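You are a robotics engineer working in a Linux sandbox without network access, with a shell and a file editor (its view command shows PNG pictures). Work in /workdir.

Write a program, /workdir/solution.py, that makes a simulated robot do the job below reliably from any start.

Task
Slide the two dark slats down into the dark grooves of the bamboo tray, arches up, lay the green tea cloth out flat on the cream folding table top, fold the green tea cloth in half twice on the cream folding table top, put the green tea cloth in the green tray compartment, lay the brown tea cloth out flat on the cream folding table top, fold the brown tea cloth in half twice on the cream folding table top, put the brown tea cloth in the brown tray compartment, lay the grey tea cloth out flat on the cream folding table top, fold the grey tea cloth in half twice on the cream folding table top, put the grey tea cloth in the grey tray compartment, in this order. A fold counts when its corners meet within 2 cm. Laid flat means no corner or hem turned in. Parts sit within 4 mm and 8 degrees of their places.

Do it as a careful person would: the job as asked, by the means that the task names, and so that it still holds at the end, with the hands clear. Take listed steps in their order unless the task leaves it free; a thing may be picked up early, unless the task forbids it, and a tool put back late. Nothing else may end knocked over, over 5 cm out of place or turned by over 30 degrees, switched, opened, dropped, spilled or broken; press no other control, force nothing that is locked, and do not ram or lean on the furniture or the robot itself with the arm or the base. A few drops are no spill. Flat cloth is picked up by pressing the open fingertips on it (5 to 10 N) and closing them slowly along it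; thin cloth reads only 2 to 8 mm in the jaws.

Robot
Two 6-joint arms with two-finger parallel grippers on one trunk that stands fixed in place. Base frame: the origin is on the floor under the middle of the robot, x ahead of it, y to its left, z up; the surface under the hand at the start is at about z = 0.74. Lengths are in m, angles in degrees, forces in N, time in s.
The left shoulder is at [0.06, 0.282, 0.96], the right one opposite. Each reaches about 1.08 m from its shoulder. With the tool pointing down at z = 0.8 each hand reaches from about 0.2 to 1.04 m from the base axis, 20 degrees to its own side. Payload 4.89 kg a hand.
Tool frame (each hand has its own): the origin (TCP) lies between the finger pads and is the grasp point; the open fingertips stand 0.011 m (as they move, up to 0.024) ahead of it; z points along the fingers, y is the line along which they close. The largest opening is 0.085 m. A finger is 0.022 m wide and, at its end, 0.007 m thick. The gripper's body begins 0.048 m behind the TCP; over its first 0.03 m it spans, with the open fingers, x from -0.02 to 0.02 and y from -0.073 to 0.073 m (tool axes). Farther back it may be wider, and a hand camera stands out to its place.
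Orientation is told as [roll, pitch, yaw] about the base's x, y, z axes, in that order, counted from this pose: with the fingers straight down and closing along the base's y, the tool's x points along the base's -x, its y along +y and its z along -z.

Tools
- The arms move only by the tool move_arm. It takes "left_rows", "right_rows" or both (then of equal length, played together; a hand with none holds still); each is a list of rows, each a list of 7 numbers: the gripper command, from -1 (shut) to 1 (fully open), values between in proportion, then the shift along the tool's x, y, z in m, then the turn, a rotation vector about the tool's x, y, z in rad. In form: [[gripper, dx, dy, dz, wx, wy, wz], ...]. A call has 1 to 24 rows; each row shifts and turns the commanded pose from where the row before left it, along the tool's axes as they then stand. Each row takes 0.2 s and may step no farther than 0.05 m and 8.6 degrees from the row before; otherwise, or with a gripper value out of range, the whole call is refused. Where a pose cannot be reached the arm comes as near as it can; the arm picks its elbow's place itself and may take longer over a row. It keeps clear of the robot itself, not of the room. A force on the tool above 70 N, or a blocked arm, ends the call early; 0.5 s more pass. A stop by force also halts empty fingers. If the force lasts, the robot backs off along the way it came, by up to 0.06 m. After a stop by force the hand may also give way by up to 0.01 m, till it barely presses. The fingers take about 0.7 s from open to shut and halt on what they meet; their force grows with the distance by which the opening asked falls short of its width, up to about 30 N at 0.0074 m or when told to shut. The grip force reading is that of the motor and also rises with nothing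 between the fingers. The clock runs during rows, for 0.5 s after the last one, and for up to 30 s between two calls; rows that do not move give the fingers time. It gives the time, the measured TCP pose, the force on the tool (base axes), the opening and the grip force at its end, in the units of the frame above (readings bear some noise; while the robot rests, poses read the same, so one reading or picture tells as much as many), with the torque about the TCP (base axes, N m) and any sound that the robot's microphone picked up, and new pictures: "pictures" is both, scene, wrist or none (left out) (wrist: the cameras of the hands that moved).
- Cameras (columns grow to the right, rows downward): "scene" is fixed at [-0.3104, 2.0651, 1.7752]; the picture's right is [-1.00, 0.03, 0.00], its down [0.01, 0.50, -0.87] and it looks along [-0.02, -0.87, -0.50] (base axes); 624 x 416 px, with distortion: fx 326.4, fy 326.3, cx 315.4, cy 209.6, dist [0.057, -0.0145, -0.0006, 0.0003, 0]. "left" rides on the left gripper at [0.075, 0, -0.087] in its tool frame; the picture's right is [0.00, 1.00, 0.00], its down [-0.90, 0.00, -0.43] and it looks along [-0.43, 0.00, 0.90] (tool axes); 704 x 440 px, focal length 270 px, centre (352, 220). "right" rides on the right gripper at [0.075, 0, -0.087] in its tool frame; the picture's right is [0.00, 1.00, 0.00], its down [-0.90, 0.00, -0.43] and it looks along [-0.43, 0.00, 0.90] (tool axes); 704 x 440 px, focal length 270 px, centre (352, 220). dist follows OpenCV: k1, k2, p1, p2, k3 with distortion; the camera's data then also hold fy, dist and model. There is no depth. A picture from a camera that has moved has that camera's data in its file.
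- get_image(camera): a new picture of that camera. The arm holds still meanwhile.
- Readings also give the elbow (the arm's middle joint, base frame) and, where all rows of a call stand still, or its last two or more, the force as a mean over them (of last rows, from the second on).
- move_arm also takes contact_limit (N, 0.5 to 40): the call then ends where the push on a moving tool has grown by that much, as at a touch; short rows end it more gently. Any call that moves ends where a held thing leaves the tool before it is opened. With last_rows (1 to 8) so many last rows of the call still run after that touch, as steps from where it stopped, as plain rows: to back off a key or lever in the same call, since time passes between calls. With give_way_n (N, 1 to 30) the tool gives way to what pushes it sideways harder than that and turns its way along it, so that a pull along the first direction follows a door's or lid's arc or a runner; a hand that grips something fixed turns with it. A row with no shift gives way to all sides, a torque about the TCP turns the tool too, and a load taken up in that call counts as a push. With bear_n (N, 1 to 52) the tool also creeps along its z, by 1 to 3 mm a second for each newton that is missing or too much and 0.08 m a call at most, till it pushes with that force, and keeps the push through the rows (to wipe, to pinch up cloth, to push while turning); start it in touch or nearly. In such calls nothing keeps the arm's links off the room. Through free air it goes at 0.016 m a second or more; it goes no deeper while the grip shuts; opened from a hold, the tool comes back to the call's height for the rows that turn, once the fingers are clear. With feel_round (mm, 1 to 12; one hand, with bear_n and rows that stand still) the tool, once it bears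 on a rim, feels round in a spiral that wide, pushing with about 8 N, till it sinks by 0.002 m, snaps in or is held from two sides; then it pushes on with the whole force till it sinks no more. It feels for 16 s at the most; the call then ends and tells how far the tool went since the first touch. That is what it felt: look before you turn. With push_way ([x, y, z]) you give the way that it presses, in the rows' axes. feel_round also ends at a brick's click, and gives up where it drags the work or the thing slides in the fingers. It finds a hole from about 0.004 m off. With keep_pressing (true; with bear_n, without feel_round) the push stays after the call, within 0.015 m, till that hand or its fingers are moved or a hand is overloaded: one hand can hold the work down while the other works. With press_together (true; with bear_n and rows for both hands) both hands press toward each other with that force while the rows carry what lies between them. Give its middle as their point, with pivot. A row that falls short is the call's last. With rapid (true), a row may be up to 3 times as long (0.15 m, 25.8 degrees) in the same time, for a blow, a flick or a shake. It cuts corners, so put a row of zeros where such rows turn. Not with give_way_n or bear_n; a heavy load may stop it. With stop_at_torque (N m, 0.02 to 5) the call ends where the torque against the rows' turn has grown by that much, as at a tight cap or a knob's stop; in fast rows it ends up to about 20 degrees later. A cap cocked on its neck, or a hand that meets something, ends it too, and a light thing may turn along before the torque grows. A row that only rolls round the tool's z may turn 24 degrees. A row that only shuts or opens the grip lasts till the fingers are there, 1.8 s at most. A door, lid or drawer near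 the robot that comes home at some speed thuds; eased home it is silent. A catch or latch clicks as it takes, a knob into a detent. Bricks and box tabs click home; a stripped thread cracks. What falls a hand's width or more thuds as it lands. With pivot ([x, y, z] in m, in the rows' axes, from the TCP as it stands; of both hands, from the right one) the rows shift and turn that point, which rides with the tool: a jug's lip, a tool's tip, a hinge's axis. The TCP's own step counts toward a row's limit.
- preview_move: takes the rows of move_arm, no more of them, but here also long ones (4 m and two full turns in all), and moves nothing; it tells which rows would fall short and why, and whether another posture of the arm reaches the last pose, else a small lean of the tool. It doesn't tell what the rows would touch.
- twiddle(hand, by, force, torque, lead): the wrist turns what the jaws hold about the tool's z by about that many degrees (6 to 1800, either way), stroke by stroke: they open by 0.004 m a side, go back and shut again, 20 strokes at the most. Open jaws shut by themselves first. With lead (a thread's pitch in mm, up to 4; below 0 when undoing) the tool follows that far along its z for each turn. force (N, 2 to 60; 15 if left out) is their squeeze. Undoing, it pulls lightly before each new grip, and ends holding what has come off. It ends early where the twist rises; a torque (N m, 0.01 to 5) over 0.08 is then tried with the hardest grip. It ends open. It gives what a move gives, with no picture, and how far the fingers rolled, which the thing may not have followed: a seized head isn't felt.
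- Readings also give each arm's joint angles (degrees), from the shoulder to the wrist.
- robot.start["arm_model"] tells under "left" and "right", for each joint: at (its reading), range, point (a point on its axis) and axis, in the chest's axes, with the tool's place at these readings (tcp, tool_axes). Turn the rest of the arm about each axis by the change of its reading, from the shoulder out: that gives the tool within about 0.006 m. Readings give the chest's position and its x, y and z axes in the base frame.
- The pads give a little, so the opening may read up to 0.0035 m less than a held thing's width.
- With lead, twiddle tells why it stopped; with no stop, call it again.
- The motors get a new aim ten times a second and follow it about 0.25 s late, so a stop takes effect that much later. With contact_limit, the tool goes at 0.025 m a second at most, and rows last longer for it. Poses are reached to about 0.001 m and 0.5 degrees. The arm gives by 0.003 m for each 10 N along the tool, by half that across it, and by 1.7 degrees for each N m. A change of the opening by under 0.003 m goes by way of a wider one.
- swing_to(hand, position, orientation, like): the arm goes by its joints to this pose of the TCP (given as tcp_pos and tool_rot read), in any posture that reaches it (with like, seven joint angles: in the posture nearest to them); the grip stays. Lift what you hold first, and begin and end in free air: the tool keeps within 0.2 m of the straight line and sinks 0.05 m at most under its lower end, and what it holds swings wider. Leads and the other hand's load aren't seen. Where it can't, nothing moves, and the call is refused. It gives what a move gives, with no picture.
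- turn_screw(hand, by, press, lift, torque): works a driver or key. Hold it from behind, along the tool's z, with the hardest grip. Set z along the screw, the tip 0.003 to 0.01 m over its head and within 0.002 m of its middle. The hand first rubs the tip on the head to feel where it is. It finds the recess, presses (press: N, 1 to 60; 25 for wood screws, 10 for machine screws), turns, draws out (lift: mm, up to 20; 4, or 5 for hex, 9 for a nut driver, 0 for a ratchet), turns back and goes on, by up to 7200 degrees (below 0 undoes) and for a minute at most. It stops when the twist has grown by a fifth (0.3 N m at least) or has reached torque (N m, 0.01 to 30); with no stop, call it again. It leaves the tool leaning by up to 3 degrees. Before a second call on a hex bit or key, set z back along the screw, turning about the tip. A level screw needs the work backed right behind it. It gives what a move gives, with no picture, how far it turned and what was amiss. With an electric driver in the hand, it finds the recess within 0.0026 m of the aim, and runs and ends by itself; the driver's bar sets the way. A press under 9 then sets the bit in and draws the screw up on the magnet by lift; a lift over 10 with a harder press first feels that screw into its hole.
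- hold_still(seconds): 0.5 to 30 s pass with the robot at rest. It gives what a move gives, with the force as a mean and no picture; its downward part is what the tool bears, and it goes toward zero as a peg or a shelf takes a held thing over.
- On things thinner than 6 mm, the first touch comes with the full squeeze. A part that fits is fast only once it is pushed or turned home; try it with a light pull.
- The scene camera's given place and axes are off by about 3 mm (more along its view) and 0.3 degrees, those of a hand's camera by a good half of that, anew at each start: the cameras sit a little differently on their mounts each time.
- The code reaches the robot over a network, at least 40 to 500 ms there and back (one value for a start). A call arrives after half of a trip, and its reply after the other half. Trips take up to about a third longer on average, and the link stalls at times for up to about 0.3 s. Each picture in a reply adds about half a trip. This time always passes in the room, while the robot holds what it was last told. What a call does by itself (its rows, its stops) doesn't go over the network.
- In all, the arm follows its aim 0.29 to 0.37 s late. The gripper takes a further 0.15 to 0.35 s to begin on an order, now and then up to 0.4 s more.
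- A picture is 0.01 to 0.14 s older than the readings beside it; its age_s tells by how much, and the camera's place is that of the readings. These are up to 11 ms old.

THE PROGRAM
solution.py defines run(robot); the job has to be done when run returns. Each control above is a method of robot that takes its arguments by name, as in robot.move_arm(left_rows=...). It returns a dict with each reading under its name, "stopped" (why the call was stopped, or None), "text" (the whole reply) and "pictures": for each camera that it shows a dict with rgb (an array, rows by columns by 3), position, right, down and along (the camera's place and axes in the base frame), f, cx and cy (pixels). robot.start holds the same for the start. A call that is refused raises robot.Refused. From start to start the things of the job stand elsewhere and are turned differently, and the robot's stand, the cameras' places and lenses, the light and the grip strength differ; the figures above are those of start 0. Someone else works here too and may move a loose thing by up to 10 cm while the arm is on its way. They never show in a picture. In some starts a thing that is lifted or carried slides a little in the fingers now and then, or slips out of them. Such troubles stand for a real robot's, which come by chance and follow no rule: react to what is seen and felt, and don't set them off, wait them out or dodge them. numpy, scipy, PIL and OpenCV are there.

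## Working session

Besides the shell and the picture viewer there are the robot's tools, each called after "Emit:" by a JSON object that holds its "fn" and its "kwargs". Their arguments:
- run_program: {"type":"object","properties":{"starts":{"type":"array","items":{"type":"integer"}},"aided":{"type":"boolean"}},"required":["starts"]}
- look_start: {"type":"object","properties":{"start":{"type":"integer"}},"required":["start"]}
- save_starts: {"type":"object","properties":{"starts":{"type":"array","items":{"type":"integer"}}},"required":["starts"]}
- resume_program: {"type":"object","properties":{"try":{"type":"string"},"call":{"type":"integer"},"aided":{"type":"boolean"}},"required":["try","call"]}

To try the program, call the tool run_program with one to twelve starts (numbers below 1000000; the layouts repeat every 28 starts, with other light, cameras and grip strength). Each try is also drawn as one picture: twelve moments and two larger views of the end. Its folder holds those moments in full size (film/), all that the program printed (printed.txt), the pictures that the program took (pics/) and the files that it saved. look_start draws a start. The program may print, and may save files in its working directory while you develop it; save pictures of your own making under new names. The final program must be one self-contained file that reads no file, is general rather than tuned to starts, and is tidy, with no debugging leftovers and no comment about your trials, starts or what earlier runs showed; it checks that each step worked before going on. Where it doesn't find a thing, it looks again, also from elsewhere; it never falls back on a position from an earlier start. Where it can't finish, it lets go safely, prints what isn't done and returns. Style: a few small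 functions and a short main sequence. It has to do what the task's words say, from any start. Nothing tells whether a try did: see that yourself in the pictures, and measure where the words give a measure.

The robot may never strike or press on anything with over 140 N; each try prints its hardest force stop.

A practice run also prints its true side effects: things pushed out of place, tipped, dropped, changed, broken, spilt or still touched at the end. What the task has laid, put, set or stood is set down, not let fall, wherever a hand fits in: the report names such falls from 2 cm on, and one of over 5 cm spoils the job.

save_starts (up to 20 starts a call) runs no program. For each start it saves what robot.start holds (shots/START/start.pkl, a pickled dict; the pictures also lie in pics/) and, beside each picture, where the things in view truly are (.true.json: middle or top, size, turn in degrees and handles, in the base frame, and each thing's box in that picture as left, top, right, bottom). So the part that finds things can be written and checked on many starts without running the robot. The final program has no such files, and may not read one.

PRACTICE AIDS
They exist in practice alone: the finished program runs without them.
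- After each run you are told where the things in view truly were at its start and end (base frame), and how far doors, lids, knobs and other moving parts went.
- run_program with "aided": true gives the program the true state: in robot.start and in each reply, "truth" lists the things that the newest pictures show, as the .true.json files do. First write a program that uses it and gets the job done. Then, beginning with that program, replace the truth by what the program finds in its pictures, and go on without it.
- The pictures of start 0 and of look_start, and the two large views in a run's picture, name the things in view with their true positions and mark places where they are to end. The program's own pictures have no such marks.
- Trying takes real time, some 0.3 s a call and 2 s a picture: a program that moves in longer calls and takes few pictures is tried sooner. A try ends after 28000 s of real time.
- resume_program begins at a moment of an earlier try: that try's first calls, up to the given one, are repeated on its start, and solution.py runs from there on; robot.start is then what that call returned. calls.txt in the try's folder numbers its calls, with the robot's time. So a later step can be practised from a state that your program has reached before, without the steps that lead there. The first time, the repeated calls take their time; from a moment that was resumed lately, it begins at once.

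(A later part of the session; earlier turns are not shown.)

```bash
cd /workdir; ls; ls dev; cat build.sh; wc -l dev/*.py; cat dev/p0_motion.py dev/p1_view.py
```

```text
__pycache__
brief.py
build.sh
dev
fake.py
faketest.py
ks.py
off.py
old
pics
reach.py
runs
seq.py
sheet.py
shots
solution.py
start0
sub.py
summ.py
v
zoom.py
dbg.py
e1.py
e10.py
e2.py
e3.py
e4.py
e5.py
e6.py
e7.py
e8.py
e9.py
lib0.py
old_p4.py
p0_motion.py
p1_view.py
p2_scene.py
p3_clothsee.py
p4_cloth.py
p5_fold.py
#!/bin/bash
# build.sh tail.py : debug build
cat dev/p[0-9]*.py dev/dbg.py "$@" > solution.py && python3 -m py_compile solution.py
   55 dev/dbg.py
   28 dev/e1.py
   45 dev/e10.py
   40 dev/e2.py
   23 dev/e3.py
  140 dev/e4.py
   56 dev/e5.py
   67 dev/e6.py
   11 dev/e7.py
   54 dev/e8.py
   87 dev/e9.py
   96 dev/lib0.py
  215 dev/old_p4.py
  203 dev/p0_motion.py
  140 dev/p1_view.py
   92 dev/p2_scene.py
   78 dev/p3_clothsee.py
  370 dev/p4_cloth.py
   65 dev/p5_fold.py
 1865 total
from itertools import combinations, product, takewhile

import cv2
import numpy as np
from scipy import ndimage, optimize
from scipy.spatial.transform import Rotation

TABLE_Z = 0.74
UP = np.array([0., 0., 1.])
SHOULDER = {'left': np.array([0.06, 0.42, 0.96]), 'right': np.array([0.06, -0.42, 0.96])}
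HAND_DOWN = np.diag([-1., 1., -1.])
TIP = 0.024                         # shut fingertips ahead of the TCP
OPEN = 0.085
ARM_SPAN = 0.805                    # shoulder to wrist, short of a straight elbow


class Trouble(Exception):
    """A step cannot be finished."""


# ---------------------------------------------------------------- geometry
# A pose is [x, y, z, yaw, lean x, lean y]: the place of the shut fingertips, the turn
# of the hand about the vertical and the lean of the fingers from it, in degrees.

def heading(degrees):
    return np.array([np.cos(np.radians(degrees)), np.sin(np.radians(degrees))])


def bearing(v):
    return np.degrees(np.arctan2(v[1], v[0]))


def wrap(degrees, period=360):
    return (degrees + period / 2) % period - period / 2


def unit(v):
    return v / max(np.linalg.norm(v), 1e-9)


def dist(a, b):
    return np.linalg.norm(np.asarray(a)[:2] - np.asarray(b)[:2])


def pose(xy, height, yaw, lean=(0, 0)):
    return np.array([xy[0], xy[1], TABLE_Z + height, yaw, lean[0], lean[1]], float)


def raised(p, by):
    return p + [0, 0, by, 0, 0, 0]


def axes(p):
    lean, turn = (cv2.Rodrigues(np.radians(v))[0] for v in ([p[5], -p[4], 0.], [0., 0., p[3]]))
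    return lean @ turn @ HAND_DOWN


def tcp(p):
    return p[:3] - TIP * axes(p)[:, 2]


def wrist(hand, p):
    """The direction of the arm's plane, and the place of the wrist's first joint."""
    z = axes(p)[:, 2]
    middle = p[:3] - (0.242 + TIP) * z
    way = middle - SHOULDER[hand]
    offset = np.degrees(np.arcsin(min(1, 0.134 / np.hypot(*way[:2]))))
    azimuth = bearing(way) + (offset if hand == 'left' else -offset)
    out = np.append(heading(azimuth), 0)
    return azimuth, middle - 0.1 * unit(out * -z[2] + UP * (z @ out))


def arm_plane(hand, p):
    """The direction of the arm's plane, and the wrist's distance from the shoulder in it."""
    azimuth, joint = wrist(hand, p)
    joint = joint - SHOULDER[hand]
    return azimuth, np.hypot(joint[:2] @ heading(azimuth), joint[2])


def balls(hand, p, gap):
    """Middles and radii of balls that cover the hand, its camera and its wrist."""
    finger = [(gap / 2 + 0.003, -0.012, 0.012), (gap / 2 + 0.005, -0.032, 0.014), (gap / 2 + 0.012, -0.055, 0.02),
              (0.04, -0.09, 0.03)]
    local = np.array([(0, side * y, z, radius) for side in (1, -1) for y, z, radius in finger]
                     + [(0.075, 0, -0.115, 0.038), (0, 0, -0.13, 0.05), (0, 0, -0.19, 0.05), (0, 0, -0.26, 0.055)])
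    return np.vstack([p[:3] + local[:, :3] @ axes(p).T, wrist(hand, p)[1]]), np.append(local[:, 3], 0.055)


def room_between(poses, gap):
    (a, ra), (b, rb) = (balls(hand, poses[hand], gap) for hand in SHOULDER)
    return (np.linalg.norm(a[:, None] - b, axis=2) - ra[:, None] - rb).min()


def reaches(hand, p):
    azimuth, span = arm_plane(hand, p)
    return span <= ARM_SPAN + 1e-3 and abs(p[3] - azimuth) < 172


def in_reach(hand, p):
    """The pose with the fingers leaning outward as far as the arm needs to get there."""
    p = np.array(p, float)
    out = unit(p[:2] - SHOULDER[hand][:2])
    while arm_plane(hand, p)[1] > ARM_SPAN:
        if p[4:] @ out < (45 if p[2] < TABLE_Z + 0.05 else 55):
            p[4:] += out
        else:
            p[:2] -= 0.002 * out
    azimuth = arm_plane(hand, p)[0]
    p[3] = np.clip(p[3], azimuth - 171, azimuth + 171)
    return p


# ---------------------------------------------------------------- arms

class Arms:
    """Turns poses into rows of move_arm and keeps the newest readings."""

    def __init__(self, robot):
        self.robot, self.reply = robot, robot.start
        self.aim = {hand: np.zeros(6) for hand in SHOULDER}
        self.aim = {hand: self.where(hand) for hand in SHOULDER}
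        self.gap = {hand: self.width(hand) if self.width(hand) > 0.012 else 0. for hand in SHOULDER}
        self.calls = 0  #dbg

    def where(self, hand):
        turn = Rotation.from_euler('xyz', self.reply[hand + '_tool_rot'], degrees=True)
        z = -turn.apply(UP)
        lean = unit(z[:2]) * np.degrees(np.arccos(np.clip(-z[2], -1, 1)))
        yaw = (Rotation.from_rotvec([-lean[1], lean[0], 0], degrees=True) * turn).as_rotvec(degrees=True)[2]
        yaw = self.aim[hand][3] + wrap(yaw - self.aim[hand][3])
        return np.r_[self.reply[hand + '_tcp_pos'] + TIP * z, yaw, lean]

    def force(self, hand):
        return np.array(self.reply[hand + '_ft_force'])

    def width(self, hand):
        return self.reply[hand + '_width']

    def picture(self, hand):
        self.calls += 1  #dbg
        return self.robot.get_image(camera=hand)['pictures'][hand]

    def play(self, paths, gaps=None, rest=0, **options):
        """Runs one pose a row for each hand; gaps are the openings, one or one a row. False if stopped."""
        paths = {hand: list(path) + [path[-1]] * rest for hand, path in paths.items()}
        count = len(next(iter(paths.values())))
        gaps = {hand: np.broadcast_to((gaps or {}).get(hand, self.gap[hand]), count) for hand in paths}
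        for first in range(0, count, 24):
            rows = {}
            for hand, path in paths.items():
                rows[hand + '_rows'] = []
                for p, gap in zip(path[first:first + 24], gaps[hand][first:]):
                    was = axes(self.aim[hand]).T
                    row = np.r_[np.clip(2 * gap / OPEN - 1, -1, 1), was @ (tcp(p) - tcp(self.aim[hand])),
                                Rotation.from_matrix(was @ axes(p)).as_rotvec()]
                    rows[hand + '_rows'].append(row.tolist())
                    self.aim[hand], self.gap[hand] = np.array(p), gap
            t0, s0 = time.time(), self.reply['time_s']  #dbg
            self.reply = self.robot.move_arm(**rows, **options)
            log_call(self, paths, rows, t0, s0)  #dbg
            off = {hand: np.linalg.norm(self.where(hand)[:3] - self.aim[hand][:3]) for hand in paths}
            failed = self.reply['stopped'] or (max(off.values()) > 0.02 and 'bear_n' not in options)
            for hand in paths:
                settled = rest and first + 24 >= count and np.linalg.norm(self.force(hand)) < 2.5
                if failed or 'bear_n' in options or (settled and off[hand] > 0.002):
                    self.aim[hand] = self.where(hand)
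            if failed:
                return False
        return True

    def move(self, ways, gaps=None, step=0.045, turn=8., **options):
        """Takes each hand through its list of poses, both in step."""
        paths = {hand: [self.aim[hand]] for hand in ways}
        for goals in zip(*ways.values()):
            ends = {hand: (paths[hand][-1], in_reach(hand, goal)) for hand, goal in zip(ways, goals)}
            count = max(int(max(np.linalg.norm(tcp(b) - tcp(a)) / step, np.linalg.norm(b[3:] - a[3:]) / turn)) + 1
                        for a, b in ends.values())
            for hand, (a, b) in ends.items():
                paths[hand] += [in_reach(hand, a + (b - a) * k / count) for k in range(1, count + 1)]
        limit = (0.14, 24) if options.get('rapid') else (0.048, 8.3)
        rows = {hand: [] for hand in ways}
        for k in range(1, len(next(iter(paths.values())))):
            parts = max(int(max(np.linalg.norm(tcp(p[k]) - tcp(p[k - 1])) / limit[0],
                                np.linalg.norm(p[k][3:] - p[k - 1][3:]) / limit[1])) + 1 for p in paths.values())
            for hand, p in paths.items():
                rows[hand] += list(np.linspace(p[k - 1], p[k], parts + 1)[1:])
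        return self.play(rows, gaps, **options)

    def travel(self, goals, gaps=None, clear=0.11):
        """Brings empty hands to their poses, over everything that stands on the table."""
        ways = {}
        for hand, goal in goals.items():
            here = self.aim[hand]
            ways[hand] = [raised(p, max(0, TABLE_Z + clear - p[2])) for p in (here, goal)]
        for _ in range(2):
            if any(self.aim[hand][2] < TABLE_Z + clear - 0.005 for hand in goals):
                self.move({hand: way[:1] for hand, way in ways.items()})
            if self.move({hand: way[1:] for hand, way in ways.items()}, gaps, step=0.07, turn=17, rapid=True, rest=2):
                return True
        return False

    def grip(self, hands, gap):
        self.play({hand: [self.aim[hand]] for hand in hands}, {hand: gap for hand in hands})


# ---------------------------------------------------------------- pictures

CAMERA_PLACE = np.array([0.075, 0, -0.087])
OWN_FINGERS = np.array([[0, 440], [0, 385], [70, 335], [165, 322], [190, 305], [226, 248], [266, 248], [266, 300],
                        [240, 365], [250, 400], [280, 372], [424, 372], [454, 400], [464, 365], [438, 300],
                        [438, 248], [478, 248], [514, 305], [539, 322], [634, 335], [704, 385], [704, 440]])

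# Red and blue against green, as logarithms, with the table top as white.
TINTS = {'cream': (0, 0), 'green': (-0.36, -0.25), 'brown': (0.37, -0.17), 'grey': (-0.05, 0.105), 'blue': (-0.27, 0.25),
         'bamboo': (0.2, -0.47)}


def project(pic, points):
    rel = points - pic['position']
    depth = np.maximum(rel @ pic['along'], 1e-3)
    return np.stack([pic['cx'] + pic['f'] * (rel @ pic['right']) / depth,
                     pic['cy'] + pic['f'] * (rel @ pic['down']) / depth], -1) - 0.5


def viewpoint(hand, xy, height, yaw, tilt=-10):
    """The pose from which the camera, that high, has xy in the middle of the picture's free part."""
    p = pose((0, 0), 0, yaw, tilt * heading(yaw))
    camera = np.append(xy - height * np.tan(np.radians(tilt + 10)) * heading(yaw), TABLE_Z + height)
    p[:3] = camera - axes(p) @ (CAMERA_PLACE - TIP * UP)
    while arm_plane(hand, p)[1] > ARM_SPAN:
        p[:2] -= 0.005 * unit(p[:2] - SHOULDER[hand][:2])
    return p


def hidden(pic, arms, hand):
    """The pixels that the hand's own open fingers and the other hand cover."""
    mask = cv2.fillPoly(np.zeros(pic['rgb'].shape[:2], np.uint8), [OWN_FINGERS], 1)
    other = 'left' if hand == 'right' else 'right'
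    p, half = arms.where(other), arms.width(other) / 2
    blocks = [((-0.014, 0.014), (-half - 0.012, half + 0.012), (-0.04, 0.002)),
              ((-0.022, 0.022), (-0.075, 0.075), (-0.11, -0.045)),
              ((-0.06, 0.06), (-0.07, 0.07), (-0.34, -0.11)),
              ((0.03, 0.105), (-0.03, 0.03), (-0.16, -0.095))]
    for block in blocks:
        corners = p[:3] + np.stack(np.meshgrid(*block), -1).reshape(-1, 3) @ axes(p).T
        corners = corners[(corners - pic['position']) @ pic['along'] > 0.02]
        if len(corners) > 2:
            cv2.fillConvexPoly(mask, cv2.convexHull(project(pic, corners).astype(np.int32)), 1)
    return mask


class Plan:
    """A picture redrawn as a map of a level plane, with the base's x to the right and y downward."""

    def __init__(self, pic, covered, centre, half, height=0.002, cell=0.001):
        self.origin, self.cell = np.asarray(centre)[:2] - half, cell
        steps = np.arange(int(2 * half / cell)) * cell
        self.xy = self.origin + np.stack(np.meshgrid(steps, steps), -1)
        pixels = project(pic, np.dstack([self.xy, np.full(self.xy.shape[:2], TABLE_Z + height)])).astype(np.float32)
        self.rgb = cv2.remap(np.asarray(pic['rgb'], np.float32), pixels, None, cv2.INTER_LINEAR)
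        self.seen = cv2.remap(1 - covered, pixels, None, cv2.INTER_NEAREST) > 0
        light = np.log(cv2.GaussianBlur(self.rgb, (0, 0), 0.7) + 3)
        level = light.min(2)
        shade = light - np.median(light[self.seen & (level >= np.percentile(level[self.seen], 88))], 0)
        self.dark, self.hue = -shade.mean(2), shade[..., ::2] - shade[..., 1:2]

    def tint(self, name):
        """The cells whose colour is nearer to that one than to the others."""
        nearest = np.argmin([np.linalg.norm(self.hue - np.float32(tint), axis=2) for tint in TINTS.values()], 0)
        return self.seen & (nearest == list(TINTS).index(name))

    def dyed(self, name):
        """The cells that have more of that colour than of the table's."""
        tint = np.float32(TINTS[name])
        return self.seen & (cv2.GaussianBlur(self.hue @ tint / (tint @ tint), (0, 0), 1) > 0.45)

    def at(self, layer, xy):
        cells = (np.asarray(xy) - self.origin) / self.cell
        return ndimage.map_coordinates(layer, [cells[..., 1].ravel(), cells[..., 0].ravel()],
                                       order=1).reshape(cells.shape[:-1])

    def outline(self, mask):
        contours = cv2.findContours(mask.astype(np.uint8), cv2.RETR_EXTERNAL, cv2.CHAIN_APPROX_NONE)[0]
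        return self.origin + max(contours, key=cv2.contourArea)[:, 0] * self.cell


class Box:
    """A level rectangle: its middle, the bearing of its first side and its two sizes."""

    def __init__(self, centre, angle, size):
        self.centre, self.angle, self.size = np.array(centre[:2], float), angle, np.array(size, float)
        self.axes = np.array([heading(angle), heading(angle + 90)])

    def place(self, first, second):
        return self.centre + np.multiply.outer(first, self.axes[0]) + np.multiply.outer(second, self.axes[1])

    def local(self, xy):
        return (xy - self.centre) @ self.axes.T

    def holds(self, xy, margin=0.):
        return np.all(np.abs(self.local(xy)) < self.size / 2 + margin, -1)


def box_round(points, angle):
    """The smallest box round the points, with its first side within 45 degrees of the angle."""
    angle += wrap(cv2.minAreaRect((points * 1000).astype(np.float32))[2] - angle, 90)
    frame = Box((0, 0), angle, (0, 0))
    low, high = frame.local(points).min(0), frame.local(points).max(0)
    return Box(frame.place(*(low + high) / 2), angle, high - low)


def disc(radius):
    return cv2.getStructuringElement(cv2.MORPH_ELLIPSE, (2 * radius + 1, 2 * radius + 1))


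def grown(mask, radius):
    return cv2.dilate(mask.astype(np.uint8), disc(radius)) > 0


def largest(mask):
    labels, count = ndimage.label(mask)
    return labels == 1 + np.argmax(np.bincount(labels.ravel())[1:]) if count else mask > 0


def blob(mask, bridge, speck=1):
    """The largest patch of the mask, with specks left out and gaps bridged, by radii in cells."""
    mask = cv2.morphologyEx(mask.astype(np.uint8), cv2.MORPH_OPEN, disc(speck))
    return largest(cv2.morphologyEx(mask, cv2.MORPH_CLOSE, disc(bridge)))


def cluster(mask, reach, speck=1):
    """The largest group of patches that lie within twice that many cells of each other."""
    mask = cv2.morphologyEx(mask.astype(np.uint8), cv2.MORPH_OPEN, disc(speck))
    return largest(ndimage.distance_transform_edt(1 - mask) < reach) & (mask > 0)


def look(arms, hand, xy, height, yaw, half, level=0.002, cell=0.001, others=None):
    """The plan round xy, at that level over the table, from a camera that high."""
    arms.travel({hand: viewpoint(hand, xy, height, yaw), **(others or {})}, {hand: OPEN})
    pic = arms.picture(hand)
    plan = Plan(pic, hidden(pic, arms, hand), xy, half, level, cell)
    plan.name = keep(hand, pic=pic, cov=np.packbits(hidden(pic, arms, hand)), args=(xy, half, level, cell))  #dbg
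    return plan
```

```bash
cd /workdir; cat dev/p2_scene.py dev/p3_clothsee.py
```

```text
# ---------------------------------------------------------------- the basket

BASKET = (0.155, 0.52)
RIM = 0.035                         # its height


def plan_work(scene):
    """Picks the place to fold at, where both hands reach, and the basket's two places: on it and aside."""
    table, tray = scene.table, scene.tray
    wall, front = table.local(tray.centre)[0] + tray.size[0] / 2, table.size[1] / 2
    scene.spot = Box(table.place(wall + 0.06 + SIDE / 2, front - 0.07 - SIDE / 2), table.angle, (SIDE, SIDE))
    scene.near, scene.aside = (Box(table.place(wall + gap + BASKET[0] / 2, front - 0.02 - BASKET[1] / 2), table.angle, BASKET)
                               for gap in (0.055, 0.44))
    scene.shelf = Box(table.place(wall - 0.1, 0), table.angle, (0.2, table.size[1]))
    scene.park = {'left': pose(scene.spot.place(0.2, 0.17), 0.22, table.angle - 180),
                  'right': pose(scene.spot.place(-0.3, -0.08), 0.13, table.angle)}


def find_basket(arms, scene, xy):
    """Looks at the basket from above, and again from over its middle if it lies elsewhere."""
    for _ in range(4):
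        plan = look(arms, 'left', xy, 0.46, scene.table.angle - 180, 0.36, RIM, 0.0015)
        blue = cluster(plan.tint('blue') & scene.table.holds(plan.xy, 0.03), 40)
        if blue.any():
            basket = box_round(plan.xy[blue], scene.table.angle)
            log(plan.name, 'basket', scene.table.local(basket.centre), basket.angle, basket.size)  #dbg
            if np.allclose(basket.size, BASKET, atol=0.02) and dist(basket.centre, xy) < 0.06:
                scene.basket = basket
                return plan
            xy = basket.centre
    raise Trouble('the basket is not to be seen')


def slide_basket(arms, scene, goal, side, along):
    """Takes the basket by its left (1) or right (-1) wall and slides it over the table to that box."""
    there = lambda: dist(scene.basket.centre, goal.centre) < 0.02 and abs(scene.basket.angle - goal.angle) < 4
    for _ in range(4):
        if not there():
            grips = [pose(box.place(side * (BASKET[0] / 2 - 0.002), along), RIM - 0.016, box.angle - 90)
                     for box in (scene.basket, goal)]
            arms.travel({'left': grips[0]}, {'left': 0.02})
            if arms.move({'left': [raised(grips[0], 0.03), grips[0]]}, step=0.03):
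                arms.grip(['left'], 0)
                if holding(arms, ['left']):
                    arms.move({'left': grips[1:]}, step=0.025, turn=2)
                    scene.basket = goal
                arms.grip(['left'], 0.02)
        plan = find_basket(arms, scene, scene.basket.centre)
        if there():
            return plan
    raise Trouble('the basket cannot be slid')


def corner_pose(scene, tip):
    """The right hand's pose for pinching up that corner inside the basket, or None."""
    basket = scene.basket
    inward = np.sign(basket.axes @ heading(tip.inward))
    place = basket.local(tip.xy) + inward * (0.014, 0.024)
    if abs(place[1]) < BASKET[1] / 2 - 0.045:
        xy = basket.place(np.clip(place[0], -0.052, 0.052), place[1])
        return next((p for p in (raised(tilted(xy, basket.angle, tilt), 0.004) for tilt in range(0, 20, 3))
                     if reaches('right', p)), None)


def take_from_basket(arms, scene, plan):
    """Pinches up the cloth by its plainest corner; gives the bearing from that corner into the cloth."""
    cells = blob(plan.tint(scene.colour) & scene.basket.holds(plan.xy, -0.004), 6, 2)
    if cells.sum() * plan.cell ** 2 < 0.002:
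        return None
    plan = look(arms, 'right', plan.xy[cells].mean(0), 0.3, scene.basket.angle, 0.2, 0.005, others={'left': scene.park['left']})
    cloth = Cloth(plan, plan.tint(scene.colour) & scene.basket.holds(plan.xy, -0.004))
    if cloth.outline is None:
        return None
    tips = cloth.sharp_points()
    for tip in sorted(tips, key=lambda tip: 0.05 * RANDOM.normal() - tip.score):
        goal = corner_pose(scene, tip)
        if goal is not None:
            draw(plan.name, cloth, [goal], tips); log(plan.name, 'fetch', scene.colour, tip.score)  #dbg
            return tip.inward if pinch(arms, {'right': goal}, gap=0.03) else None


def fetch(arms, scene):
    """Lifts the cloth out of the basket, slides the basket aside and draws the cloth out on the table."""
    for _ in range(4):
        inward = take_from_basket(arms, scene, slide_basket(arms, scene, scene.near, -1, ALONG[0]))
        if inward is not None:
            path = hang(arms, scene, 'right', inward)
            slide_basket(arms, scene, scene.aside, -1, ALONG[1])
            return drag(arms, 'right', path)
    raise Trouble(f'the {scene.colour} cloth does not come out of the basket')


# ---------------------------------------------------------------- seeing cloth

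SIDE = 0.245                        # of a tea cloth
STRIPE = 0.0175                     # from a hem to the stripe along it


class Tip:
    """A point of a cloth's outline; score tells how much it looks like a corner of the cloth itself."""

    def __init__(self, index, xy, inward, angle):
        self.index, self.xy, self.inward, self.angle = index, xy, inward, angle
        self.score, self.held = 0., False


class Cloth:
    """What one picture shows of a cloth, given the cells that have its colour."""

    def __init__(self, plan, cells):
        self.plan, self.mask = plan, ndimage.binary_fill_holes(blob(cells, 7, 2))
        self.area = self.mask.sum() * plan.cell ** 2
        self.outline = plan.outline(self.mask) if self.area > 0.002 else None
        self.depth = cv2.distanceTransform(self.mask.astype(np.uint8), cv2.DIST_L2, 5) * plan.cell
        if self.outline is not None:
            ridges = cv2.morphologyEx(-plan.dark, cv2.MORPH_TOPHAT, disc(7))
            self.stripes = np.clip(ridges / max(0.1, np.percentile(ridges[self.mask], 95)) * 2 - 0.4, 0, 1)

    def corner_fit(self, xy, inward):
        """How well the picture of a corner, with its stripe, fits near that place and bearing."""
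        run = np.arange(0.006, 0.043, 0.004)
        beside = lambda *offsets: np.array([[(a, b) for a in run] for b in offsets])
        edges = [np.concatenate([beside(b), beside(b)[..., ::-1]]) for b in (0.004, -0.004)]
        shifts = np.stack(np.meshgrid(*[np.arange(-0.004, 0.0041, 0.002)] * 2), -1).reshape(-1, 1, 1, 2)
        best = (0, inward)
        for handed, turn, spread in product((1, -1), range(-15, 16, 5), (39, 45, 51)):
            frame = np.array([heading(inward + turn - spread * handed), heading(inward + turn + spread * handed)])
            read = lambda layer, lines: self.plan.at(layer, xy + shifts + lines @ frame)
            inside, outside = (read(self.depth, lines).clip(0, 0.001).mean((1, 2)) * 1000 for lines in edges)
            stripe = read(self.stripes, beside(STRIPE - 0.002, STRIPE + 0.002)).max(1).mean(1)
            plain = 1 - read(self.stripes, beside(0.006, STRIPE + 0.011, STRIPE + 0.02)).mean((1, 2))
            best = max(best, ((inside ** 3 * (1 - outside) ** 2 * stripe ** 2 * plain ** 3).max(), inward + turn))
        return best

    def point(self, index):
        back, ahead = (self.outline[(index + k) % len(self.outline)] - self.outline[index] for k in (-18, 18))
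        angle = (bearing(ahead) - bearing(back)) % 360
        return Tip(index, self.outline[index], bearing(back) + angle / 2, angle)

    def sharp_points(self):
        points = [self.point(k) for k in range(len(self.outline))]
        angles = np.array([point.angle + 1e-6 * point.index for point in points])
        tips = [points[k] for k in np.flatnonzero(angles == ndimage.minimum_filter1d(angles, 31, mode='wrap'))
                if angles[k] < 135]
        for tip in tips:
            tip.score, tip.inward = self.corner_fit(tip.xy, tip.inward)
        return tips

    def corners(self, angle):
        """The box round the cloth, and the points of the outline that lie farthest into its corners, in turn."""
        box = box_round(self.outline, angle)
        return box, [self.point(np.argmax(self.outline @ heading(box.angle + turn))) for turn in (135, 45, -45, -135)]

    def arc(self, a, b):
        """The shorter stretch of the outline between two of its points."""
        low, high = sorted((a.index, b.index))
        return min(self.outline[low:high + 1], np.vstack([self.outline[high:], self.outline[:low + 1]]), key=len)

    def bow(self, a, b):
        """How far the outline strays from the straight line between two of its points."""
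        return np.abs((self.arc(a, b) - a.xy) @ heading(bearing(b.xy - a.xy) + 90)).max()

    def pinch_place(self, xy, across, gap, inset):
        """The place nearest to xy at which both open fingertips, closing along across, stand on cloth."""
        places = xy + np.stack(np.meshgrid(*[np.arange(-0.05, 0.051, 0.0015)] * 2), -1).reshape(-1, 2)
        reach = (gap / 2 + 0.0035) * heading(across)
        depth = np.minimum(*(self.plan.at(self.depth, places + side * reach) for side in (1, -1)))
        return places[np.argmin(np.linalg.norm(places - xy, axis=1) + 20 * np.maximum(0, inset - depth))]
```

```bash
cd /workdir; cat dev/p4_cloth.py
```

```text
# ---------------------------------------------------------------- handling cloth

PINCH = 0.035                       # the opening with which cloth is pinched up
INSET = 0.007                       # of the fingertips from its edge
HOLDING = 0.0012                    # the least opening with cloth in the jaws
HANG = 0.36                         # the height at which a cloth held by a corner is off the table
RANDOM = np.random.default_rng(0)


def clear_of(box, height, hand, p, gap):
    middles, radii = balls(hand, p, gap)
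    aside = np.linalg.norm(np.maximum(0, np.abs(box.local(middles[:, :2])) - box.size / 2), axis=1)
    above = middles[:, 2] - TABLE_Z
    return np.all((np.hypot(aside, np.maximum(0, above - height)) > radii + 0.002) & (above > radii - 0.004))


def tilted(xy, yaw, tilt):
    """The pose in which both fingertips touch the table at xy, leaning that far along their width."""
    edge = 0.011 * np.sign(tilt) * min(1, abs(tilt) / 10)
    return pose(xy + edge * np.cos(np.radians(tilt)) * heading(yaw), edge * np.sin(np.radians(tilt)), yaw,
                tilt * heading(yaw))


def table_pose(scene, hand, xy, yaw):
    """The most upright pose with that yaw whose two fingertips touch the table at xy, or None."""
    outward = np.sign(heading(yaw) @ (xy - SHOULDER[hand][:2]))
    for tilt in outward * np.arange(0, 40, 3):
        p = tilted(xy, yaw, tilt)
        if reaches(hand, raised(p, 0.01)):
            return p if all(clear_of(box, 0.04, hand, p, PINCH + 0.006) for box in (scene.basket, scene.shelf)) else None


def table_poses(scene, hand, place, ridge):
    """(cost, pose) for each way round in which the hand can pinch up a ridge of nearly that bearing."""
    found = []
    for yaw in wrap(ridge, 180) + np.array([-180, 0, 180]):
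        options = [(np.inf, None)]
        for turn in sorted(range(-60, 61, 10), key=abs):
            p = table_pose(scene, hand, place(yaw + turn), yaw + turn) if abs(turn) / 2 < options[-1][0] else None
            if p is not None and abs(turn) / 2 + np.hypot(*p[4:]) < options[-1][0]:
                options.append((abs(turn) / 2 + np.hypot(*p[4:]), p))
        found += options[1:][-1:]
    return found


def tip_poses(scene, hand, cloth, tip, ridge):
    return table_poses(scene, hand, lambda yaw: cloth.pinch_place(tip.xy, yaw + 90, PINCH, INSET), ridge)


def shifted(p, by, height=0.):
    return p + np.r_[by, height, 0, 0, 0]


def holding(arms, hands):
    return [hand for hand in hands if arms.width(hand) > HOLDING]


def press(arms, gaps, slides, force):
    """Keeps the fingertips pressed on the table while they open or shut and slide by these steps."""
    paths = {hand: [arms.aim[hand] + np.r_[step, 0, 0.1 * (k % 2), 0, 0] for k, step in enumerate(steps)]
             for hand, steps in slides.items()}
    arms.play(paths, dict.fromkeys(paths, gaps), bear_n=force)


def approach(arms, goals, gap):
    arms.travel(goals, dict.fromkeys(goals, gap), clear=0.07)
    arms.move({hand: [raised(p, 0.025), raised(p, 0.004)] for hand, p in goals.items()}, step=0.03)


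def give(goals, hand):
    """The way in which a closing hand yields towards the other one, so that the cloth between them isn't stretched."""
    line = unit(np.mean([p[:2] for p in goals.values()], 0) - goals[hand][:2])
    return line * abs(line @ heading(goals[hand][3] + 90))


def pinch(arms, goals, inward=None, gap=None, force=7):
    """Presses the open fingertips on the cloth and closes them slowly; gives the hands that then hold it."""
    gap = gap or PINCH
    approach(arms, goals, gap)
    empty = list(goals)
    for retry in range(3):
        if retry:
            arms.play({hand: [arms.aim[hand]] * 3 for hand in empty}, dict.fromkeys(empty, gap))
            deeper = {hand: 0.004 * retry * heading(inward[hand]) if inward else (0, 0) for hand in empty}
            arms.move({hand: [shifted(goals[hand], deeper[hand], height) for height in (0.02, 0.004)] for hand in empty})
        gaps = np.r_[[gap] * 4, np.linspace(gap, 0, int(gap / 0.004)), 0, 0]
        closed = 0.3 * (gap - np.r_[gap, gap, gaps[:-2]])
        press(arms, gaps, {hand: np.outer(closed, give(goals, hand)) for hand in empty}, min(10, force + 1.5 * retry))
        arms.move({hand: [raised(arms.aim[hand], 0.025)] for hand in empty}, rest=1)
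        log('pinch', retry, {h: round(arms.width(h) * 1000, 1) for h in empty})  #dbg
        empty = [hand for hand in goals if arms.width(hand) <= HOLDING]
        if not empty:
            break
    return holding(arms, goals)


def lay_path(end, way, length, run=0.):
    """The slope along which hanging cloth is lowered, so that it trails behind the hand and is dragged by run."""
    slope = [(length + 0.025 + run, length + 0.02), (length - 0.01 + 0.3 * run, length - 0.02),
             (0.48 * length, 0.52 * length), (0.025, 0.04), (-0.004, 0.018), (0, 0.004)]
    return [shifted(end, -back * way, height) for back, height in slope]


def lay(arms, paths):
    if any(np.linalg.norm(in_reach(hand, path[0])[:3] - arms.aim[hand][:3]) > 0.03 for hand, path in paths.items()):
        if not arms.move({hand: path[:1] for hand, path in paths.items()}):
            return False
    return arms.move(paths, step=0.03)


def let_go(arms, hands, gap=0.035):
    arms.play({hand: [raised(arms.aim[hand], 0.002)] * 4 for hand in hands}, dict.fromkeys(hands, gap))


def smooth_out(arms, hands):
    """Opens the fingers along the cloth, which spreads what they had pinched up."""
    gaps = np.r_[0, 0, 0, np.linspace(0, PINCH + 0.008, 7)[1:], [PINCH + 0.008] * 2]
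    held = {hand: arms.aim[hand] for hand in hands}
    press(arms, gaps, {hand: np.outer(np.r_[0, 0, gaps[:-2]] / -2, give(held, hand)) for hand in hands}, 2.5)


def hang(arms, scene, hand, inward=None):
    """Lifts the cloth till it hangs free from that hand; gives the path for laying it out towards the front."""
    here, way = arms.aim[hand], scene.spot.angle + 75
    end = pose(scene.spot.place(0.04, 0.1), 0.002, here[3] if inward is None else here[3] + way + 180 - inward + FACE)
    azimuth = arm_plane(hand, end)[0]
    end[3] = azimuth + wrap(end[3] - azimuth)
    path = lay_path(end, heading(way), HANG - 0.04)
    path[0] = raised(path[0], 0.04)
    arms.move({hand: [pose(here, HANG, here[3], here[4:]), path[0]]})
    return path


def drag(arms, hand, path):
    """Lays the hanging cloth out along the path; gives a list with the held corner's place and score."""
    laid = lay(arms, {hand: path})
    let_go(arms, [hand])
    return [(path[-1], 1.)] if laid else []


def put_down(arms, scene):
    """Lowers whatever the hands still hold on to the free part of the table."""
    hands = [hand for hand in holding(arms, SHOULDER) if arms.gap[hand] == 0]
    if len(hands) == 1:
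        arms.travel({hand: scene.park[hand] for hand in SHOULDER if hand not in hands})
        return drag(arms, hands[0], hang(arms, scene, hands[0]))
    if hands:
        ends = laid_poses(scene, arms.aim, 0)
        swing(arms, {hand: raised(p, 0.15) for hand, p in ends.items()}, 0.02)
        arms.move({hand: [raised(p, 0.012)] for hand, p in ends.items()})
        let_go(arms, hands)
    return []


def laid_poses(scene, held, sense):
    """Where the two hands end if they lay the cloth down towards the table's front (1) or its back (-1)."""
    span, turn = dist(*held.values()), scene.spot.angle - wrap(bearing(held['left'] - held['right']) - 90) - 90
    return {hand: pose(scene.spot.place(along - 0.085, sense * (SIDE / 2 - 0.02)), 0.001, held[hand][3] + turn)
            for hand, along in (('right', 0), ('left', span))}


def swing(arms, ends, height):
    """Takes the two hands up and over to their poses, keeping the distance between them."""
    held = dict(arms.aim)
    span, angle = dist(*held.values()), bearing(held['left'] - held['right'])
    turn = wrap(bearing(ends['left'] - ends['right']) - angle)
    ways = {hand: [raised(p, height)] for hand, p in held.items()}
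    for share in np.linspace(0.25, 1, 4):
        right, left = (ways[hand][0] + share * (ends[hand] - ways[hand][0]) for hand in ('right', 'left'))
        left[:2] = right[:2] + span * heading(angle + share * turn)
        ways['right'].append(right)
        ways['left'].append(left)
    return arms.move(ways)


def over_edge(scene, path):
    """The path with a start from which the cloth's lower hem is drawn over the table's front edge."""
    out = scene.table.size[1] / 2 + 0.035 - scene.table.local(path[-1][:2])[1]
    way = scene.table.axes[1]
    return [shifted(path[-1], back * way, height) for back, height in
            ((out, SIDE), (out, SIDE - 0.11), (0.13, 0.11))] + path[-3:]


def spread(arms, scene, sense):
    """With the cloth in both hands: lifts it, pulls its upper edge taut and lays it down."""
    way, along = sense * scene.spot.axes[1], scene.spot.axes[0]
    ends = laid_poses(scene, arms.aim, sense)
    log('sense', sense, [round(wrap(p[3] - scene.spot.angle, 180)) for p in ends.values()])  #dbg
    if not swing(arms, {hand: shifted(end, -0.24 * way, SIDE + 0.01) for hand, end in ends.items()}, 0.16):
        return None
    span = dist(*arms.aim.values())
    if (arms.force('right') - arms.force('left'))[:2] @ along < 4:
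        arms.move({'left': [shifted(arms.aim['left'], (0.33 - span) * along)], 'right': [arms.aim['right']]},
                  step=0.005, contact_limit=2.5)
    if len(holding(arms, SHOULDER)) < 2:
        return None
    span = dist(arms.where('left'), arms.where('right')) - 0.008
    if SHAKE: snap(arms)  #dbg
    log('span', span)  #dbg
    ends['left'][:2] = ends['right'][:2] + span * along
    paths = {hand: lay_path(end, way, SIDE - 0.02, 0.06) for hand, end in ends.items()}
    if sense < 0 and span < SIDE - 0.01 and EDGE:
        paths = {hand: over_edge(scene, path) for hand, path in paths.items()}
    if not lay(arms, paths):
        return None
    smooth_out(arms, ends)
    return ends


def look_at_cloth(arms, scene, xy=None, height=0.46):
    xy = scene.spot.place(0.025, -0.03) if xy is None else xy
    for _ in range(2):
        plan = look(arms, 'left', xy, height, scene.spot.angle - 180, 0.3, others={'right': scene.park['right']})
        free = (scene.table.holds(plan.xy, -0.004) & (scene.basket.local(plan.xy)[..., 0] < -BASKET[0] / 2 - 0.004)
                & (scene.shelf.local(plan.xy)[..., 0] > scene.shelf.size[0] / 2 + 0.004))
        cloth = Cloth(plan, plan.dyed(scene.colour) & free & ~plan.tint('blue'))
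        pickle.dump({k: vars(getattr(scene, k)) for k in ('table', 'basket', 'spot', 'shelf')} | {'colour': scene.colour}, open(plan.name + '.scene', 'wb'))  #dbg
        draw(plan.name, cloth); log(plan.name, 'area', cloth.area / SIDE ** 2)  #dbg
        if cloth.outline is None or plan.seen[grown(cloth.mask, 4)].all():
            break
        xy, height = box_round(cloth.outline, 0).centre + 0.02 * scene.spot.axes[0], 0.52
    return cloth


def pair_worth(cloth, a, b):
    """How sure it is that these two points are neighbouring corners of the cloth."""
    span, (low, high) = dist(a.xy, b.xy), sorted((a.score, b.score))
    hem = np.clip(2 - cloth.bow(a, b) / 0.012, 0, 1) * np.clip((span - 0.7 * SIDE) / (0.2 * SIDE), 0, 1)
    return (low + (0.5 + hem) * high) * (0.15 < span < SIDE + 0.02)


def hem_points(cloth, corner):
    """Points on the two hems that meet in the tip farthest from that corner, a hand's width from the tip if possible."""
    far = cloth.point(np.argmax(np.linalg.norm(cloth.outline - corner.xy, axis=1)))
    found = [far]
    for way in (1, -1):
        points = [cloth.point((far.index + way * k) % len(cloth.outline)) for k in range(5, 200, 5)]
        straight = list(takewhile(lambda point: cloth.bow(far, point) < 0.008 and dist(point.xy, far.xy) < 0.14, points))
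        found += straight[-5:-4]
    return sorted(found, key=lambda point: -dist(point.xy, far.xy))


def pair_poses(scene, cloth, a, b):
    """The two tips by hand, the poses for pinching them up and the sense in which the cloth is then laid; or None."""
    tips = dict(zip(('right', 'left'), (a, b) if (b.xy - a.xy) @ heading(scene.spot.angle + 45) > 0 else (b, a)))
    across = heading(bearing(tips['left'].xy - tips['right'].xy) - 90)
    sense = np.sign((cloth.plan.xy[cloth.mask].mean(0) - tips['right'].xy) @ across)
    ridge = lambda tip: tip.inward if STYLE == 0 and 75 < tip.angle < 110 else bearing(across)
    options = []
    for (cost, right), (more, left) in product(*(tip_poses(scene, hand, cloth, tip, ridge(tip)) for hand, tip in tips.items())):
        goals = {'right': right, 'left': left}
        ends = laid_poses(scene, goals, sense)
        room = min(room_between(goals, PINCH), room_between(ends, 0.) + 0.01)
        if room > 0.005 and all(abs(p[3] - arm_plane(hand, p)[0]) < 165 for hand, p in ends.items()):
            options.append((cost + more - 200 * min(room, 0.04) + 0.03 * (abs(right[3] - 45) + abs(left[3] + 135)), goals))
    return (tips, min(options, key=lambda option: option[0])[1], sense) if options else None


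def choose_pair(scene, cloth, tips, is_cone):
    """pair_poses of the two tips most like neighbouring corners, else of a corner just laid and a hem point."""
    is_open = cloth.area > 0.75 * SIDE ** 2
    options = []
    for a, b in combinations(tips, 2):
        worth = pair_worth(cloth, a, b)
        found = worth > 1.2 and (is_open or not (a.held and b.held)) and pair_poses(scene, cloth, a, b)
        if found:
            options.append((worth + 0.2 * (found[2] < 0) - 0.5 * (a.held and b.held) + 0.1 * RANDOM.normal(), found))
    best = max(options, key=lambda option: option[0], default=(0, None))
    log('worth', best[0])  #dbg
    held = [tip for tip in tips if tip.held]
    if is_cone and held and not is_open and not (best[1] and min(tip.score for tip in best[1][0].values()) > 0.5):
        log('CONE')  #dbg
        return next(filter(None, (pair_poses(scene, cloth, held[0], point) for point in hem_points(cloth, held[0]))), best[1])
    return best[1]


def lift_by_one(arms, scene, cloth, tips):
    """Hangs the cloth up by its plainest corner and lays it out; gives what drag gives."""
    for tip in sorted(tips, key=lambda tip: 0.1 * RANDOM.normal() - tip.score + 0.5 * tip.held + tip.angle / 500):
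        for hand in ('right', 'left'):
            options = tip_poses(scene, hand, cloth, tip, tip.inward + 90 * (tip.angle < 68))
            if options:
                goal = min(options, key=lambda option: option[0] + 0.03 * abs(option[1][3] - arms.aim[hand][3]))[1]
                draw(cloth.plan.name, cloth, [goal], tips); log('single', hand, tip.score)  #dbg
                if hand == 'right':
                    arms.travel({'left': scene.park['left']})
                if not pinch(arms, {hand: goal}, {hand: tip.inward}):
                    return []
                return [(place, tip.score) for place, _ in drag(arms, hand, hang(arms, scene, hand, tip.inward))]
    raise Trouble('the cloth lies out of reach')


def lift_by_two(arms, scene, tips, goals, sense):
    """Lifts the cloth by two tips and lays it down again; gives where they then lie, each with its score."""
    log('pair', [(round(float(t.score), 2), round(t.angle)) for t in tips.values()], sense)  #dbg
    ends = len(pinch(arms, goals, {hand: tip.inward for hand, tip in tips.items()})) == 2 and spread(arms, scene, sense)
    return [(ends[hand], tips[hand].score) for hand in ends] if ends else put_down(arms, scene)


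def edge_poses(scene, places):
    """Poses at these two places, with the fingers closing across the line between them and the cameras outward."""
    angle = bearing(places['left'] - places['right'])
    goals = {hand: table_pose(scene, hand, xy, angle - 180 * (hand == 'left')) for hand, xy in places.items()}
    return None if any(p is None for p in goals.values()) else goals


def pull_straight(arms, scene, cloth, sense):
    """Draws the cloth along by the corners that lie opposite its laid edge, which unrolls what is turned under."""
    box, corners = cloth.corners(scene.spot.angle)
    pair = (corners[3], corners[2]) if sense > 0 else (corners[0], corners[1])
    goals = edge_poses(scene, {hand: tip.xy + 0.022 * heading(tip.inward) for hand, tip in zip(('right', 'left'), pair)})
    if goals:
        draw(cloth.plan.name, cloth, list(goals.values())); log('pull')  #dbg
        approach(arms, goals, 0.)
        steps = np.r_[0, 0, 0, np.linspace(0, 1, 7)]
        press(arms, 0., {hand: np.outer(steps, box.place(side * 0.003, -sense * 0.04) - box.centre)
                         for hand, side in (('right', -1), ('left', 1))}, 3)


def bad_corners(cloth, angle, slack=0.):
    """The numbers of the corners that are turned in or crumpled, the worst first."""
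    box, corners = cloth.corners(angle)
    middle = cloth.plan.xy[cloth.mask].mean(0)
    bad = [k for k, tip in enumerate(corners) if tip.angle > 106 + 6 * slack or dist(tip.xy, middle) < 0.625 * SIDE
           or cloth.corner_fit(tip.xy, tip.inward)[0] < 0.85 - 0.2 * slack]
    return sorted(bad, key=lambda k: dist(corners[k].xy, middle))


def is_flat(cloth, angle, slack):
    box, corners = cloth.corners(angle)
    sides = [dist(corners[k].xy, corners[k - 1].xy) for k in range(4)]
    log('flat?', np.array(sides), np.array([c.angle for c in corners]).round(), box.size, box.angle)  #dbg
    return (cloth.area > (0.945 - 0.015 * slack) * SIDE ** 2 and min(sides) > SIDE - 0.018 - 0.002 * slack
            and not bad_corners(cloth, angle, slack))


def flatten(arms, scene, laid):
    """Lifts and lays the cloth by ever better points till it lies flat; gives what is then seen of it."""
    tries, close_calls, sense = 0, 0, 0
    for _ in range(40):
        cloth = look_at_cloth(arms, scene)
        if cloth.outline is None:
            return None
        share = cloth.area / SIDE ** 2
        if is_flat(cloth, scene.spot.angle, min(1, close_calls / 6)):
            return cloth
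        if arms.reply['time_s'] > EASY and share > 0.9: log('EASY'); return cloth  #dbg
        check_time(arms)  #dbg
        close_calls += share > 0.9
        if sense and share > 0.82:
            pull_straight(arms, scene, cloth, sense)
            laid, sense = [(shifted(place, -sense * 0.03 * scene.spot.axes[1]), score) for place, score in laid], 0
            continue
        tips = cloth.sharp_points()
        for place, score in laid:
            tip = min(tips, key=lambda tip: dist(tip.xy, place))
            if dist(tip.xy, place) < 0.06:
                tip.held, tip.score = True, max(tip.score, 0.6 * score)
        global SHAKE; SHAKE = share > 0.72  #dbg
        tries = 0 if share > 0.75 else tries + 1
        choice = tries <= 3 and choose_pair(scene, cloth, tips, len(laid) == 1)
        if choice:
            draw(cloth.plan.name, cloth, list(choice[1].values()), tips)  #dbg
            laid = lift_by_two(arms, scene, *choice)
            sense = choice[2] if len(laid) == 2 else 0
        else:
            laid, tries, sense = lift_by_one(arms, scene, cloth, tips), 0, 0
    raise Trouble('the cloth does not come to lie flat')
```

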